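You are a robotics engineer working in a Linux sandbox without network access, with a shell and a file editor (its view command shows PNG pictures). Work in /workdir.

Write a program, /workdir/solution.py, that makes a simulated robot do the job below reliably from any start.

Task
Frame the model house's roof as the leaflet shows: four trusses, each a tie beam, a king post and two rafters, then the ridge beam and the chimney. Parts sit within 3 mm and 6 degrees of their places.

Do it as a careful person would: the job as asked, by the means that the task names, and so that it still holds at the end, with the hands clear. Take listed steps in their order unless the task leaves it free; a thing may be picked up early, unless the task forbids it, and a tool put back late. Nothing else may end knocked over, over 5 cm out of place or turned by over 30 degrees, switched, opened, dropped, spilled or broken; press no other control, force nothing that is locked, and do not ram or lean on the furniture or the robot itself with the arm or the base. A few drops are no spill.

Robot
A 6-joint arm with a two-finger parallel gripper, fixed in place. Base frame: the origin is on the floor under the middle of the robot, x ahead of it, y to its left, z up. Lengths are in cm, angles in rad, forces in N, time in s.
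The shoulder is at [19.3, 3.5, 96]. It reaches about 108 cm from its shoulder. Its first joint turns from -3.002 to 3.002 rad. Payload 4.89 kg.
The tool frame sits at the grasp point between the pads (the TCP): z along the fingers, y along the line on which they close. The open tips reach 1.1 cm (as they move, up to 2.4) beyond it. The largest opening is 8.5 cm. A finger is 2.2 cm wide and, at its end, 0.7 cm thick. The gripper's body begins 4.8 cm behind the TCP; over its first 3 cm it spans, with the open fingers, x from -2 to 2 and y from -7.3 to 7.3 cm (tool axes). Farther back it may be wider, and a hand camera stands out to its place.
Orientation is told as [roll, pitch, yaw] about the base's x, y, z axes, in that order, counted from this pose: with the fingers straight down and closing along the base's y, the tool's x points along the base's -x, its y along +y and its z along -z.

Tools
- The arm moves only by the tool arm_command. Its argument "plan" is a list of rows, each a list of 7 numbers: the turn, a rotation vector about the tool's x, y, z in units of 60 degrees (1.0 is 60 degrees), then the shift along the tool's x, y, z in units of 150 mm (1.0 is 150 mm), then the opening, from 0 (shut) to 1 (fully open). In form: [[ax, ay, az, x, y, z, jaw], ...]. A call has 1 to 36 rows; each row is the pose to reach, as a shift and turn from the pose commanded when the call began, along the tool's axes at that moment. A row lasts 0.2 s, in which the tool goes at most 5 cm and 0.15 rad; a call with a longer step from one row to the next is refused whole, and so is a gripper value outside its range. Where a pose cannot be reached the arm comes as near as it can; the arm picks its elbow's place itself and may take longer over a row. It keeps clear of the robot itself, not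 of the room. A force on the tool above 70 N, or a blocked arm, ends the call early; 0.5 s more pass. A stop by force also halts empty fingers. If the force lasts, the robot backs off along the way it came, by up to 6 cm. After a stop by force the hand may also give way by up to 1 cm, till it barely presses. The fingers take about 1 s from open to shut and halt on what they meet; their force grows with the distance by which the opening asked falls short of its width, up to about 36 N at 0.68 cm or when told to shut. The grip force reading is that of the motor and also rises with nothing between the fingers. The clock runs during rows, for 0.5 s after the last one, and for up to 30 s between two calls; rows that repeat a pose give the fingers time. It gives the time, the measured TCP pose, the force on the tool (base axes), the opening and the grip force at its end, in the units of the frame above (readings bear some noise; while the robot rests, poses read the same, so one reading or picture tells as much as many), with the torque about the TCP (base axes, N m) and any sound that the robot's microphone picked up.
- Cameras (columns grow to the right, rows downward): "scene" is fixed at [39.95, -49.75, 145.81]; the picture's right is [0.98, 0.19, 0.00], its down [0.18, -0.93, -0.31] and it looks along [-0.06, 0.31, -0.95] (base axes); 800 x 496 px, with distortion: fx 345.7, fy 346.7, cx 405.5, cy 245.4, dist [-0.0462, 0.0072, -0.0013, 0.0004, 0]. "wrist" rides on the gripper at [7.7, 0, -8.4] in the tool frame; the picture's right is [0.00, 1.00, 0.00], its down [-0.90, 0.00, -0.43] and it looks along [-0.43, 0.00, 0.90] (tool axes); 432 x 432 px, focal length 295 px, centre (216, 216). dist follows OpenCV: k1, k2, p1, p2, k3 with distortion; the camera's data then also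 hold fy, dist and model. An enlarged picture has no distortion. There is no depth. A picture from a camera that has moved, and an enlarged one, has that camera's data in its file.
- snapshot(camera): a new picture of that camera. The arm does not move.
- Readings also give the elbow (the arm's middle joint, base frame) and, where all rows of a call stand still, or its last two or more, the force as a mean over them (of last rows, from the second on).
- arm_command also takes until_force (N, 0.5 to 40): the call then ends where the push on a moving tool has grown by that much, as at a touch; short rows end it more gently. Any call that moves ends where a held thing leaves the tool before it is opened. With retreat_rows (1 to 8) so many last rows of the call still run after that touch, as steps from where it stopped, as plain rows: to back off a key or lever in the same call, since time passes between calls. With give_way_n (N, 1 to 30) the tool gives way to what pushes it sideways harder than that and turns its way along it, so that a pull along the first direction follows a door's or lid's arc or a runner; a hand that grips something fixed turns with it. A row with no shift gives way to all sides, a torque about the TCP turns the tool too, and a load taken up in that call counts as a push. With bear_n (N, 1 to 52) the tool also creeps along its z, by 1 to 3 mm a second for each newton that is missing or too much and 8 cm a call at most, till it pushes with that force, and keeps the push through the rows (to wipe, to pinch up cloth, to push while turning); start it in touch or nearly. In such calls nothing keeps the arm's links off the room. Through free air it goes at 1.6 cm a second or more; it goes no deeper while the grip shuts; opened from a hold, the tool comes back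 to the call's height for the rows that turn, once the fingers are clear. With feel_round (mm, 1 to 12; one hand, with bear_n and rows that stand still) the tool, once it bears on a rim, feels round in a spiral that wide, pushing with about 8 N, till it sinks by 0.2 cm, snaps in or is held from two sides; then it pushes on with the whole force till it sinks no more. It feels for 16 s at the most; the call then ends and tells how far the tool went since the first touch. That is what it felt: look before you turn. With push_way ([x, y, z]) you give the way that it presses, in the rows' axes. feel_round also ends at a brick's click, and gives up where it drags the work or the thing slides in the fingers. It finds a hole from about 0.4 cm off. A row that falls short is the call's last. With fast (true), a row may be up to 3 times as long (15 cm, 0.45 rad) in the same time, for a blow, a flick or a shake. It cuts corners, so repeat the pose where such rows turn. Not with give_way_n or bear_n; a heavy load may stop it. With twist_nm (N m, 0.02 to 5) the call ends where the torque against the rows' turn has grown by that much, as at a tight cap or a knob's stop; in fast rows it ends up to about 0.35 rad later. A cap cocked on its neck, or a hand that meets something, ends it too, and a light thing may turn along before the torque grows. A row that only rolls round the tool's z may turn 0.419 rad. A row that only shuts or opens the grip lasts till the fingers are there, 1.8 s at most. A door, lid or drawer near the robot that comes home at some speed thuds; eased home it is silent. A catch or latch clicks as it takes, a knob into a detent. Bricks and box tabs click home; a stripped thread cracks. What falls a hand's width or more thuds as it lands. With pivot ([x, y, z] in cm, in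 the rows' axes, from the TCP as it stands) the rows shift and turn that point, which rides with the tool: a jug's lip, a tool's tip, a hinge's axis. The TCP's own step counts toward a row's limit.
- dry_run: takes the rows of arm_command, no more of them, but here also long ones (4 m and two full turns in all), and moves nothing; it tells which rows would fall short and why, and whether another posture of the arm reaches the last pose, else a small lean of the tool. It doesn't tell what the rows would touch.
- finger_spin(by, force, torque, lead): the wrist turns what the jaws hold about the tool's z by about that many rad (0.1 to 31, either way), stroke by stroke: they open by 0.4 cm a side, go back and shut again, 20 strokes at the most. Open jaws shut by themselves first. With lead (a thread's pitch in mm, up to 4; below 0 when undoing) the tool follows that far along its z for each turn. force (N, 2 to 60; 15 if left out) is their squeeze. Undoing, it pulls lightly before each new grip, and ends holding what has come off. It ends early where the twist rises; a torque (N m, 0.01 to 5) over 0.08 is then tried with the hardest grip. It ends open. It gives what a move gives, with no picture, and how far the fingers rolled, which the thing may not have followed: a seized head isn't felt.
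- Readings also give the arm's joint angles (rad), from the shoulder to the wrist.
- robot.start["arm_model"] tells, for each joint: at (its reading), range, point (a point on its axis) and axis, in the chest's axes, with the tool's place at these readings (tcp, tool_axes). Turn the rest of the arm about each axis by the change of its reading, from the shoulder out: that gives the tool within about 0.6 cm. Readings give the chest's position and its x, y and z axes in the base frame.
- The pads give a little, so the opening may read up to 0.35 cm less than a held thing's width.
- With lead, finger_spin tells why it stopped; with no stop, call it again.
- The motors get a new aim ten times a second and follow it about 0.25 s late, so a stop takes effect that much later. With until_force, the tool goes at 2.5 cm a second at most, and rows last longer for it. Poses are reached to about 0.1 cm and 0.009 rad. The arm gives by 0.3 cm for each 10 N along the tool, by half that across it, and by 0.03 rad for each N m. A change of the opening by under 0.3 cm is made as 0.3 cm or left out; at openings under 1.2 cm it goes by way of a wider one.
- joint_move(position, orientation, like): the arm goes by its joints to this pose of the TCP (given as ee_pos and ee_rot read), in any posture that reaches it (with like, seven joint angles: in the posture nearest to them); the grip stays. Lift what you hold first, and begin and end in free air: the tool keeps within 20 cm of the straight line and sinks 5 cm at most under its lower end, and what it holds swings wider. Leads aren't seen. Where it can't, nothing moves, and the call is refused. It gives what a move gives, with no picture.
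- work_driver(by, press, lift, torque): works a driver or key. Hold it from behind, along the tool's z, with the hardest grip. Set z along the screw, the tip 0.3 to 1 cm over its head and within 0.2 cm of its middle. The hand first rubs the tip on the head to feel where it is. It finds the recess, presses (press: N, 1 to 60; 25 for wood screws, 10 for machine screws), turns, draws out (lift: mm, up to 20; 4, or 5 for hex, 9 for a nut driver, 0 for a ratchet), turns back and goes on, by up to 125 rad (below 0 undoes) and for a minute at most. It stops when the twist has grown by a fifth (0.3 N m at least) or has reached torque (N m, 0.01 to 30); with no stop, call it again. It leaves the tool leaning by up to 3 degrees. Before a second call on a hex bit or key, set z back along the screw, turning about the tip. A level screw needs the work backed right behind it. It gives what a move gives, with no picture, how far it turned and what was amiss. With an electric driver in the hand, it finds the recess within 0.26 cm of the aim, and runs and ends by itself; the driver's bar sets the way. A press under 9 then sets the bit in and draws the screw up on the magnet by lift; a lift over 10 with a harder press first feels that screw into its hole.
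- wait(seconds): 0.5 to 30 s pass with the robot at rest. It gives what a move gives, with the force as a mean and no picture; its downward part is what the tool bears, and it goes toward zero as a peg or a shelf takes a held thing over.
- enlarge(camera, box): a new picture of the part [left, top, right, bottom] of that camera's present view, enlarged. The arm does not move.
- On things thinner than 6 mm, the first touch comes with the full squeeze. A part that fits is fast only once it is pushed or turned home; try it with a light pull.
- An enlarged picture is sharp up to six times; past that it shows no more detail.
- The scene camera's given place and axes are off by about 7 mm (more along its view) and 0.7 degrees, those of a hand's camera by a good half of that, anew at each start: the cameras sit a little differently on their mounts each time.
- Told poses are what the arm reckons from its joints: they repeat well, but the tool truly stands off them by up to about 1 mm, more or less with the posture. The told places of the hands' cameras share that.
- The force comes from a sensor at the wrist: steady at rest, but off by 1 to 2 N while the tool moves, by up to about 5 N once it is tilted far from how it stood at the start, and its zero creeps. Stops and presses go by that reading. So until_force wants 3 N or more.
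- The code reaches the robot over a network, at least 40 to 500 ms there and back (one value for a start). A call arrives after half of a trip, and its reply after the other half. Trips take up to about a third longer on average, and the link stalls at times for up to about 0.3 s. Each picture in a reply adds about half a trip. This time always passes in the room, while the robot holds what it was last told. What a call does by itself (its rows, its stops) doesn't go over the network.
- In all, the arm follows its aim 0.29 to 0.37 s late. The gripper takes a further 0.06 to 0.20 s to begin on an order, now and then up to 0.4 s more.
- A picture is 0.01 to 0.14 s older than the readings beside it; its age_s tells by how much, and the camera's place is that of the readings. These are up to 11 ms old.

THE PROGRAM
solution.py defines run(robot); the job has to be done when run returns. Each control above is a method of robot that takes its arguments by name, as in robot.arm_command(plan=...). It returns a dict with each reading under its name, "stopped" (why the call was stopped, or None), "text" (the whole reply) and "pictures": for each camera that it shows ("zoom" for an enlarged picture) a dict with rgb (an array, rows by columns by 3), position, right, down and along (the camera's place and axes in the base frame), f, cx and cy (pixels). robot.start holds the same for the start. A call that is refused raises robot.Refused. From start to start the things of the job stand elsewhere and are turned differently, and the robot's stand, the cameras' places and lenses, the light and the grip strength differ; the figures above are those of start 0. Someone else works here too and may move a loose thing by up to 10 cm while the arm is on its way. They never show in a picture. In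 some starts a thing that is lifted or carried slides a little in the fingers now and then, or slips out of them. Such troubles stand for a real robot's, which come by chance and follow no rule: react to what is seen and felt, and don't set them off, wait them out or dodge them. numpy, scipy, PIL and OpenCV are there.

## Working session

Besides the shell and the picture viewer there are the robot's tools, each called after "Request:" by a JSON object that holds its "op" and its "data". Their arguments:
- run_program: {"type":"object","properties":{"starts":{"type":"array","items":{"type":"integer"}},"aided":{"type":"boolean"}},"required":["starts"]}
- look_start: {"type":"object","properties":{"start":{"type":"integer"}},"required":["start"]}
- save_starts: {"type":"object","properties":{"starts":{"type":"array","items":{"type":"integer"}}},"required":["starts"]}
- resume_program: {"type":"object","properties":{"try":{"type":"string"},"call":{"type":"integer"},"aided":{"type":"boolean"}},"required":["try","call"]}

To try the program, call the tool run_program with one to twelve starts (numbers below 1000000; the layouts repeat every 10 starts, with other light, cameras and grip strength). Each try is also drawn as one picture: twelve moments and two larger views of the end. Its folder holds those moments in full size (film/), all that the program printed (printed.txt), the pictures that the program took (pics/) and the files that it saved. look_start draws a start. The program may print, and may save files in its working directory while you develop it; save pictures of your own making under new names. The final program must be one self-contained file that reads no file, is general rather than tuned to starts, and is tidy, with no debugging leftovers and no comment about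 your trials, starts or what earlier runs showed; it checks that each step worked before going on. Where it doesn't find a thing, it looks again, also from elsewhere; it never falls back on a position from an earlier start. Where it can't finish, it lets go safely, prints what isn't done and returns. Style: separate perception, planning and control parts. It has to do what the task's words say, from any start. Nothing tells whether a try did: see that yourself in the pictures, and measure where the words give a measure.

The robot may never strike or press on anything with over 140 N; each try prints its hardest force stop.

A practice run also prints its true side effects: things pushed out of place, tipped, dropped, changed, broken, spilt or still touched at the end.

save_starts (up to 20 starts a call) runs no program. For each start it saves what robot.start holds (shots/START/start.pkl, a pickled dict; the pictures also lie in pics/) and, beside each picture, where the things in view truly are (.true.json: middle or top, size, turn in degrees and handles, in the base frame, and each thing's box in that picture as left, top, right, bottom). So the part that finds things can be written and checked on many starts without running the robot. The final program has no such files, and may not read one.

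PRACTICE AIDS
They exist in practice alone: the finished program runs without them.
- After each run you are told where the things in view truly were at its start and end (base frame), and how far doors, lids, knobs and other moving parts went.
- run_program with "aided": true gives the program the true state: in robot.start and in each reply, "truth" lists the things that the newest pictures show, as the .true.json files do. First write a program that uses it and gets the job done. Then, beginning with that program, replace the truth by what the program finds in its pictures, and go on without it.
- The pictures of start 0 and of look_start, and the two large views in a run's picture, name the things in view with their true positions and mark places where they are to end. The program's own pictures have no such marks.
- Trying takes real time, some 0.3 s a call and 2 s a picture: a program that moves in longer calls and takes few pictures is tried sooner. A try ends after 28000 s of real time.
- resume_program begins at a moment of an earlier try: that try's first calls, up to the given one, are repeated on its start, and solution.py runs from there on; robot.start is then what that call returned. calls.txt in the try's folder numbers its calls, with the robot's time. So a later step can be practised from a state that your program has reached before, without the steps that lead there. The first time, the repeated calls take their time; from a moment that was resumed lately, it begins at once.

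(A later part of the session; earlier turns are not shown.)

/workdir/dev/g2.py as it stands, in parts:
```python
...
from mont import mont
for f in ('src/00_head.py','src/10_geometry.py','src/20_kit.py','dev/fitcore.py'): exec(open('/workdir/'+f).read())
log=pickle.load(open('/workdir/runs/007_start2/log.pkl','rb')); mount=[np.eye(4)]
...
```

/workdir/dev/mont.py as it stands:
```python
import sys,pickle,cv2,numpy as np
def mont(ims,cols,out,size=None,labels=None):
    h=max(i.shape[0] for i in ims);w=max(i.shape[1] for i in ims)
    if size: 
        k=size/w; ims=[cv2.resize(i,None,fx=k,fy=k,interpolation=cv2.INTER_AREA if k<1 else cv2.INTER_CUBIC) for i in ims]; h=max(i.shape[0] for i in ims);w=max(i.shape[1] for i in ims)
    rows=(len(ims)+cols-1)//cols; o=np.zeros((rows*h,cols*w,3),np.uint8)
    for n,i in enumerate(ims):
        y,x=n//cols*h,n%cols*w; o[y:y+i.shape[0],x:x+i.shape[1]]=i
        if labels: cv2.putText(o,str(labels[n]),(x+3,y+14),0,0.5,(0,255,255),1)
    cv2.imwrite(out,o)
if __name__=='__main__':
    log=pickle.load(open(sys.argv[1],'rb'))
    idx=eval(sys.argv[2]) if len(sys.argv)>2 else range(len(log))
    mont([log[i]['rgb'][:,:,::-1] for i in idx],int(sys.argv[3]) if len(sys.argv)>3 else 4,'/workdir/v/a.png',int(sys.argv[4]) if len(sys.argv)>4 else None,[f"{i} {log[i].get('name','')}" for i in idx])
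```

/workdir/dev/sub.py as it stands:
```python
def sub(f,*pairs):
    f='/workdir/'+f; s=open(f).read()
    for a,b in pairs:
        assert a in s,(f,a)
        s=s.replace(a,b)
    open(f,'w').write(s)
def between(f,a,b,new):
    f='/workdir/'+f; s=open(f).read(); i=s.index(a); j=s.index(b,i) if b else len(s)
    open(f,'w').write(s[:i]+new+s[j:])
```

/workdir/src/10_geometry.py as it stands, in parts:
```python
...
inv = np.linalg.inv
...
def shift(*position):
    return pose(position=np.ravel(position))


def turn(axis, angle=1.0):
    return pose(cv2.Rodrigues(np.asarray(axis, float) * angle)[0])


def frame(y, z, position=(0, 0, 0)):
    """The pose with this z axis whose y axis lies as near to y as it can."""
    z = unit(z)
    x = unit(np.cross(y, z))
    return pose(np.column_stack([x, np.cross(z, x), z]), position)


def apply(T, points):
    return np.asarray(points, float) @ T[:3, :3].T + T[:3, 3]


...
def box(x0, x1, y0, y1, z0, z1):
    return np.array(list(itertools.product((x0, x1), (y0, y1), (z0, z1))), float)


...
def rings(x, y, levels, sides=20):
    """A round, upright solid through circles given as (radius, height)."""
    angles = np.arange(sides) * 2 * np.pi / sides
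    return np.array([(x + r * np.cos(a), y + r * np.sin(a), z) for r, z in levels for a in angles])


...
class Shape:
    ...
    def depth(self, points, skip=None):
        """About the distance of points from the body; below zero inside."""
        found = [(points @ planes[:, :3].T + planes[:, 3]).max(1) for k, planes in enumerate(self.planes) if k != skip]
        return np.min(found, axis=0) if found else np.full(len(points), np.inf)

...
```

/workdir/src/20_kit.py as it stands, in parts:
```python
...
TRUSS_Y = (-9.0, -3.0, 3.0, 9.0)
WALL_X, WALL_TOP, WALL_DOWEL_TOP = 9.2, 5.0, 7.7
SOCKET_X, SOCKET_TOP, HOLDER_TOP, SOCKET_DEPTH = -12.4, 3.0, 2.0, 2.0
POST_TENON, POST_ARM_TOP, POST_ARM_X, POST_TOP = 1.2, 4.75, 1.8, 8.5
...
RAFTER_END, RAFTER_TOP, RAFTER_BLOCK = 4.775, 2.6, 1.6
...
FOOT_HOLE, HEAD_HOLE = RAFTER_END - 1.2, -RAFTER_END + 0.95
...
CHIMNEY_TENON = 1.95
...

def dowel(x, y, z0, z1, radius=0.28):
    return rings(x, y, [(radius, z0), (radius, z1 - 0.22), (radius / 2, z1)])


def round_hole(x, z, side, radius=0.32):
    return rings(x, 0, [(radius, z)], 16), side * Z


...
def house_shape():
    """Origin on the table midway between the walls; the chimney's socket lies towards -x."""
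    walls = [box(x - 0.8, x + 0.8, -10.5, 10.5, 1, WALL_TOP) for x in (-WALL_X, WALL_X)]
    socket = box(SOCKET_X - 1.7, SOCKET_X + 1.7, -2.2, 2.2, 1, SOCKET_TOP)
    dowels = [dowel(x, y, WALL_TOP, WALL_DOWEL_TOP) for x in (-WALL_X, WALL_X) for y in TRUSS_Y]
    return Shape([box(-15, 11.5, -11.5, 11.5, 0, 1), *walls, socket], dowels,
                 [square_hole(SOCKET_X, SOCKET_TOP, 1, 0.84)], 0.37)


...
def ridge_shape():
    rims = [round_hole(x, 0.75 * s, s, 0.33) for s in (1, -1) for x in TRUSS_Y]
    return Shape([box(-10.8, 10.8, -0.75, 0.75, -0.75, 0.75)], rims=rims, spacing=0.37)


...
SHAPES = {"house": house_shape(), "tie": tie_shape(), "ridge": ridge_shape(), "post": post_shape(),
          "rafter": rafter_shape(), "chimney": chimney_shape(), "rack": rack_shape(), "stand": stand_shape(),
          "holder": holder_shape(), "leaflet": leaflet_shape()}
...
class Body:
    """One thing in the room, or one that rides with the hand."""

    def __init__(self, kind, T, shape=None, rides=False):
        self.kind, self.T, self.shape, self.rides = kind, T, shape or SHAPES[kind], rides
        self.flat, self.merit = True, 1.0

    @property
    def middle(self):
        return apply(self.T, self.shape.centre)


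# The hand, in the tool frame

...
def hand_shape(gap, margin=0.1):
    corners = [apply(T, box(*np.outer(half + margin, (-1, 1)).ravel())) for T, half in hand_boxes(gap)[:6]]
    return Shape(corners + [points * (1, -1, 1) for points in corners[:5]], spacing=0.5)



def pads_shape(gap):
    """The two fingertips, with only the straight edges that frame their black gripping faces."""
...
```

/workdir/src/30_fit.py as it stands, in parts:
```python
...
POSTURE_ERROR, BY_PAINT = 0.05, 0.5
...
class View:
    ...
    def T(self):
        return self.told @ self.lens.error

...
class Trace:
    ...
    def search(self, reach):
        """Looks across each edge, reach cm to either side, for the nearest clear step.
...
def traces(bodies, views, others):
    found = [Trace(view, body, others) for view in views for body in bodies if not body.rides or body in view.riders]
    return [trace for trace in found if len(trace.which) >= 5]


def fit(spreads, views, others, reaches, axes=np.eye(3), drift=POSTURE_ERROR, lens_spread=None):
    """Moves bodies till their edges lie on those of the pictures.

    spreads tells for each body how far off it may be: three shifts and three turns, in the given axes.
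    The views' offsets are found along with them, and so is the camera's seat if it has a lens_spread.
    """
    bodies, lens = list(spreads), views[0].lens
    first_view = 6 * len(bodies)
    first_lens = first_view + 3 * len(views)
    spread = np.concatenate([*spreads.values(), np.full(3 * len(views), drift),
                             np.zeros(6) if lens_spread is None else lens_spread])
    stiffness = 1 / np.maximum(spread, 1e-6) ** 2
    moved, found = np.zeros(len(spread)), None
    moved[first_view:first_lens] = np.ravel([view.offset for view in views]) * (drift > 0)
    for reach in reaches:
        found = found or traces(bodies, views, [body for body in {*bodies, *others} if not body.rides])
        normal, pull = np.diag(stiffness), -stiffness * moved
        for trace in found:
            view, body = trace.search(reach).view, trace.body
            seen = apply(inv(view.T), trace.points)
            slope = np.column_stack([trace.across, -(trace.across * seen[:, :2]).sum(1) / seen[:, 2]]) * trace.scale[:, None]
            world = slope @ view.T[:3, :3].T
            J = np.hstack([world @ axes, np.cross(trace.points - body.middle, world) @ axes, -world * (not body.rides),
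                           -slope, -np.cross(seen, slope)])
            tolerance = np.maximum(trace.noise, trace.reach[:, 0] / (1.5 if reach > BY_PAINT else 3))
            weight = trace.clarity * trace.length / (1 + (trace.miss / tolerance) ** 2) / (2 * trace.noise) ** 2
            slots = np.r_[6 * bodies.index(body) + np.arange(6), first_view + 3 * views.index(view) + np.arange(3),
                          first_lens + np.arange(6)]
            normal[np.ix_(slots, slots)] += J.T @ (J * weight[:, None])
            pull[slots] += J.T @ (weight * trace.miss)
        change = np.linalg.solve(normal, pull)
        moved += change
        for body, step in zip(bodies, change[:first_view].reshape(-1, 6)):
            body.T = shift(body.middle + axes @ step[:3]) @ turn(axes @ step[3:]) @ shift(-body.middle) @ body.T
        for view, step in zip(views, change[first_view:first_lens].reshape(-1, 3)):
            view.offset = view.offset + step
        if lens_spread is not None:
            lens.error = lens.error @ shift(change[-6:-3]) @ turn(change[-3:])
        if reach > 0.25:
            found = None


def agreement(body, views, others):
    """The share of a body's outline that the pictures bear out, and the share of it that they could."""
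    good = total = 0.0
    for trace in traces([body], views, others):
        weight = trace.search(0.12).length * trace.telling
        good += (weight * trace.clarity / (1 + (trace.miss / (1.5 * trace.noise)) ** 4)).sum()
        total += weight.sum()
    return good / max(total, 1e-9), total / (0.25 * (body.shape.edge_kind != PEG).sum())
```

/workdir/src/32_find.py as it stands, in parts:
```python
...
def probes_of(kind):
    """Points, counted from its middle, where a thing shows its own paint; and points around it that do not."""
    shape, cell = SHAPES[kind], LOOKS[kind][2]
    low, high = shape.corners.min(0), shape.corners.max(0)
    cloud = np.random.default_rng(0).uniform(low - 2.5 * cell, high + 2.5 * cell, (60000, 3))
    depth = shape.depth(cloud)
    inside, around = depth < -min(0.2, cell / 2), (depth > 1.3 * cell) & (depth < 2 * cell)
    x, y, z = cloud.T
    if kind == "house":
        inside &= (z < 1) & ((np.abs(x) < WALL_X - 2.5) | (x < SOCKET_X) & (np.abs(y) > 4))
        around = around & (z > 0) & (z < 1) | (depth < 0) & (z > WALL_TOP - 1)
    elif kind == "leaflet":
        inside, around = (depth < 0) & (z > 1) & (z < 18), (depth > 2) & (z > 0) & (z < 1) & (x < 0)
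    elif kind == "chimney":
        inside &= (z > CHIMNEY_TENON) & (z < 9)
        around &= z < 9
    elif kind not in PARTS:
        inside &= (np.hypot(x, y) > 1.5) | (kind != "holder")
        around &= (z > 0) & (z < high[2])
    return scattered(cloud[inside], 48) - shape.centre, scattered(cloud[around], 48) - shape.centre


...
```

```bash
cd /workdir; python3 - <<'E'
exec(open('/workdir/dev/sub.py').read())
sub('src/20_kit.py',
("WALL_X, WALL_TOP, WALL_DOWEL_TOP = 9.2, 5.0, 7.7","BASE_TOP, WALL_X, WALL_TOP, WALL_DOWEL_TOP = 1.2, 9.2, 5.2, 7.7\nTIE_TOP, RIDGE_HEIGHT = WALL_TOP + 1.4, 1.7"),
("-12.4, 3.0, 2.0, 2.0","-12.4, 3.2, 2.0, 2.0"),
("-10.5, 10.5, 1, WALL_TOP)","-10.5, 10.5, BASE_TOP, WALL_TOP)"),
("-2.2, 2.2, 1, SOCKET_TOP)","-2.2, 2.2, BASE_TOP, SOCKET_TOP)"),
("-11.5, 11.5, 0, 1), *walls","-11.5, 11.5, 0, BASE_TOP), *walls"),
("radius=0.28):\n    return rings(x, y, [(radius, z0), (radius, z1 - 0.22), (radius / 2, z1)])","radius=0.27):\n    return rings(x, y, [(radius, z0), (radius, z1 - 0.2), (radius - 0.1, z1)])"),
("round_hole(x, 0.75 * s, s, 0.33)","round_hole(x, RIDGE_HEIGHT / 2 * s, s, 0.33)"),
("box(-10.8, 10.8, -0.75, 0.75, -0.75, 0.75)","box(-10.8, 10.8, -0.75, 0.75, -RIDGE_HEIGHT / 2, RIDGE_HEIGHT / 2)"),
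('''    """One thing in the room, or one that rides with the hand."""
''','''    """One thing in the room, or one that rides with the hand. A built-in part has the house as its bearer."""
'''),
("        self.flat, self.merit = True, 1.0\n","        self.flat, self.merit, self.bearer = True, 1.0, None\n"),
("# The hand, in the tool frame",'''HALF_TURNS = [turn(axis, np.pi) for axis in (Z, X, Y)]
SYMMETRIES = {"tie": HALF_TURNS, "ridge": HALF_TURNS, "post": HALF_TURNS[:1], "chimney": HALF_TURNS[:1], "rafter": []}


class Place:
    """Where a part belongs, in the house's frame.

    The part goes down onto its pegs or into its hole by the depth. Joints are (point, the place of what it meets there).
    """

    def __init__(self, name, kind, T, depth, joints=()):
        self.name, self.kind, self.depth, self.joints = name, kind, depth, joints
        self.T, self.poses = T, [T] + [T @ S for S in SYMMETRIES[kind]]


def leaflet_steps():
    """The places to be filled, step by step."""
    foot_z = TIE_TOP - POST_TENON
    ties = [Place(f"tie beam {n}", "tie", shift(0, y, TIE_TOP - 0.7), WALL_DOWEL_TOP - WALL_TOP)
            for n, y in enumerate(TRUSS_Y, 1)]
    posts = [Place(f"king post {n}", "post", shift(0, y, foot_z), POST_TENON, [((0, y, TIE_TOP), tie)])
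             for n, (y, tie) in enumerate(zip(TRUSS_Y, ties), 1)]
    rafters = [[Place(f"rafter {n} on the {name} side", "rafter",
                      shift(side * (WALL_X - FOOT_HOLE), y, TIE_TOP + RAFTER_TOP) @ turn(Z, np.pi * (side < 0)), 1.2,
                      [((side * WALL_X, y, TIE_TOP), None), ((side * POST_ARM_X, y, foot_z + POST_ARM_TOP + 1), post)])
                for n, (y, post) in enumerate(zip(TRUSS_Y, posts), 1)] for side, name in ((-1, "chimney's"), (1, "far"))]
    ridge = Place("ridge beam", "ridge", shift(0, 0, foot_z + POST_TOP + RIDGE_HEIGHT / 2) @ turn(Z, np.pi / 2), 1.3,
                  [((0, y, foot_z + POST_TOP + 1), post) for y, post in zip(TRUSS_Y, posts)])
    chimney = Place("chimney", "chimney", shift(SOCKET_X, 0, SOCKET_TOP - CHIMNEY_TENON), CHIMNEY_TENON)
    return [ties, posts, *rafters, [ridge], [chimney]]


STEPS = leaflet_steps()
# How each part stands in a square socket, counted from the middle of the socket's floor.
STANDING = {"rafter": [turn(Y, -s * np.pi / 2) @ shift(s * RAFTER_END, 0, -s * (RAFTER_TOP - RAFTER_BLOCK / 2)) for s in (1, -1)],
            "tie": [turn(Y, -s * np.pi / 2) @ shift(s * 10.4, 0, 0) for s in (1, -1)],
            "ridge": [], "post": [np.eye(4)], "chimney": [np.eye(4)]}


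# The hand, in the tool frame'''),
("spacing=0.5)\n\n\n\ndef pads","spacing=0.5)\n\n\ndef pads"))
sub('src/32_find.py',("inside &= (z < 1) & (","inside &= (z < BASE_TOP) & ("),("around & (z > 0) & (z < 1) | (depth < 0)","around & (z > 0) & (z < BASE_TOP) | (depth < 0)"))
between('src/30_fit.py','def fit(','def agreement','''def fit(spreads, views, others, reaches, axes=np.eye(3), drift=POSTURE_ERROR, lens_spread=None):
    """Moves bodies till their edges lie on those of the pictures; what they bear goes with them.

    spreads tells for each body how far off it may be: three shifts and three turns, in the given axes.
    The views' offsets are found along with them, and so is the camera's seat if it has a lens_spread.
    """
    bodies, lens = list(spreads), views[0].lens
    standing = [body for body in dict.fromkeys([*bodies, *others]) if not body.rides]
    first_view = 6 * len(bodies)
    first_lens = first_view + 3 * len(views)
    spread = np.concatenate([*spreads.values(), np.full(3 * len(views), drift),
                             np.zeros(6) if lens_spread is None else lens_spread])
    stiffness = 1 / np.maximum(spread, 1e-6) ** 2
    moved, found = np.zeros(len(spread)), None
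    moved[first_view:first_lens] = np.ravel([view.offset for view in views]) * (drift > 0)
    for reach in reaches:
        found = found or traces(bodies, views, standing)
        normal, pull = np.diag(stiffness), -stiffness * moved
        for trace in found:
            view, body = trace.search(reach).view, trace.body
            seen = apply(inv(view.T), trace.points)
            slope = np.column_stack([trace.across, -(trace.across * seen[:, :2]).sum(1) / seen[:, 2]]) * trace.scale[:, None]
            world = slope @ view.T[:3, :3].T
            J, slots = [-world * (not body.rides), -slope, -np.cross(seen, slope)], []
            for mover in (body, body.bearer) if body.bearer in spreads else (body,):
                J += [world @ axes, np.cross(trace.points - mover.middle, world) @ axes]
                slots += [6 * bodies.index(mover) + k for k in range(6)]
            J, slots = np.hstack(J), np.r_[first_view + 3 * views.index(view) + np.arange(3), first_lens + np.arange(6), slots]
            tolerance = np.maximum(trace.noise, trace.reach[:, 0] / (1.5 if reach > BY_PAINT else 3))
            weight = trace.clarity * trace.length / (1 + (trace.miss / tolerance) ** 2) / (2 * trace.noise) ** 2
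            normal[np.ix_(slots, slots)] += J.T @ (J * weight[:, None])
            pull[slots] += J.T @ (weight * trace.miss)
        change = np.linalg.solve(normal, pull)
        moved += change
        for body, step in zip(bodies, change[:first_view].reshape(-1, 6)):
            motion = shift(body.middle + axes @ step[:3]) @ turn(axes @ step[3:]) @ shift(-body.middle)
            for carried in [body] + [b for b in standing if b.bearer is body]:
                carried.T = motion @ carried.T
        for view, step in zip(views, change[first_view:first_lens].reshape(-1, 3)):
            view.offset = view.offset + step
        if lens_spread is not None:
            lens.error = lens.error @ shift(change[-6:-3]) @ turn(change[-3:])
        if reach > 0.25:
            found = None


''')
E
cat > dev/t.py <<'E'
exec(open('/workdir/dev/lib.py').read())
for k in ('rafter','tie'):
    for S in STANDING[k]:
        c=apply(S,SHAPES[k].corners); print(k,c[c[:,2]<.01].round(2).tolist())
E
python3 dev/t.py
```

```text
rafter [[0.8, -0.7, 0.0], [-0.8, -0.7, 0.0], [0.8, 0.7, 0.0], [-0.8, 0.7, 0.0]]
rafter [[-0.8, -0.7, 0.0], [0.8, -0.7, 0.0], [-0.8, 0.7, 0.0], [0.8, 0.7, 0.0]]
tie [[0.7, -0.7, 0.0], [-0.7, -0.7, 0.0], [0.7, 0.7, 0.0], [-0.7, 0.7, 0.0]]
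tie [[-0.7, -0.7, 0.0], [0.7, -0.7, 0.0], [-0.7, 0.7, 0.0], [0.7, 0.7, 0.0]]
```

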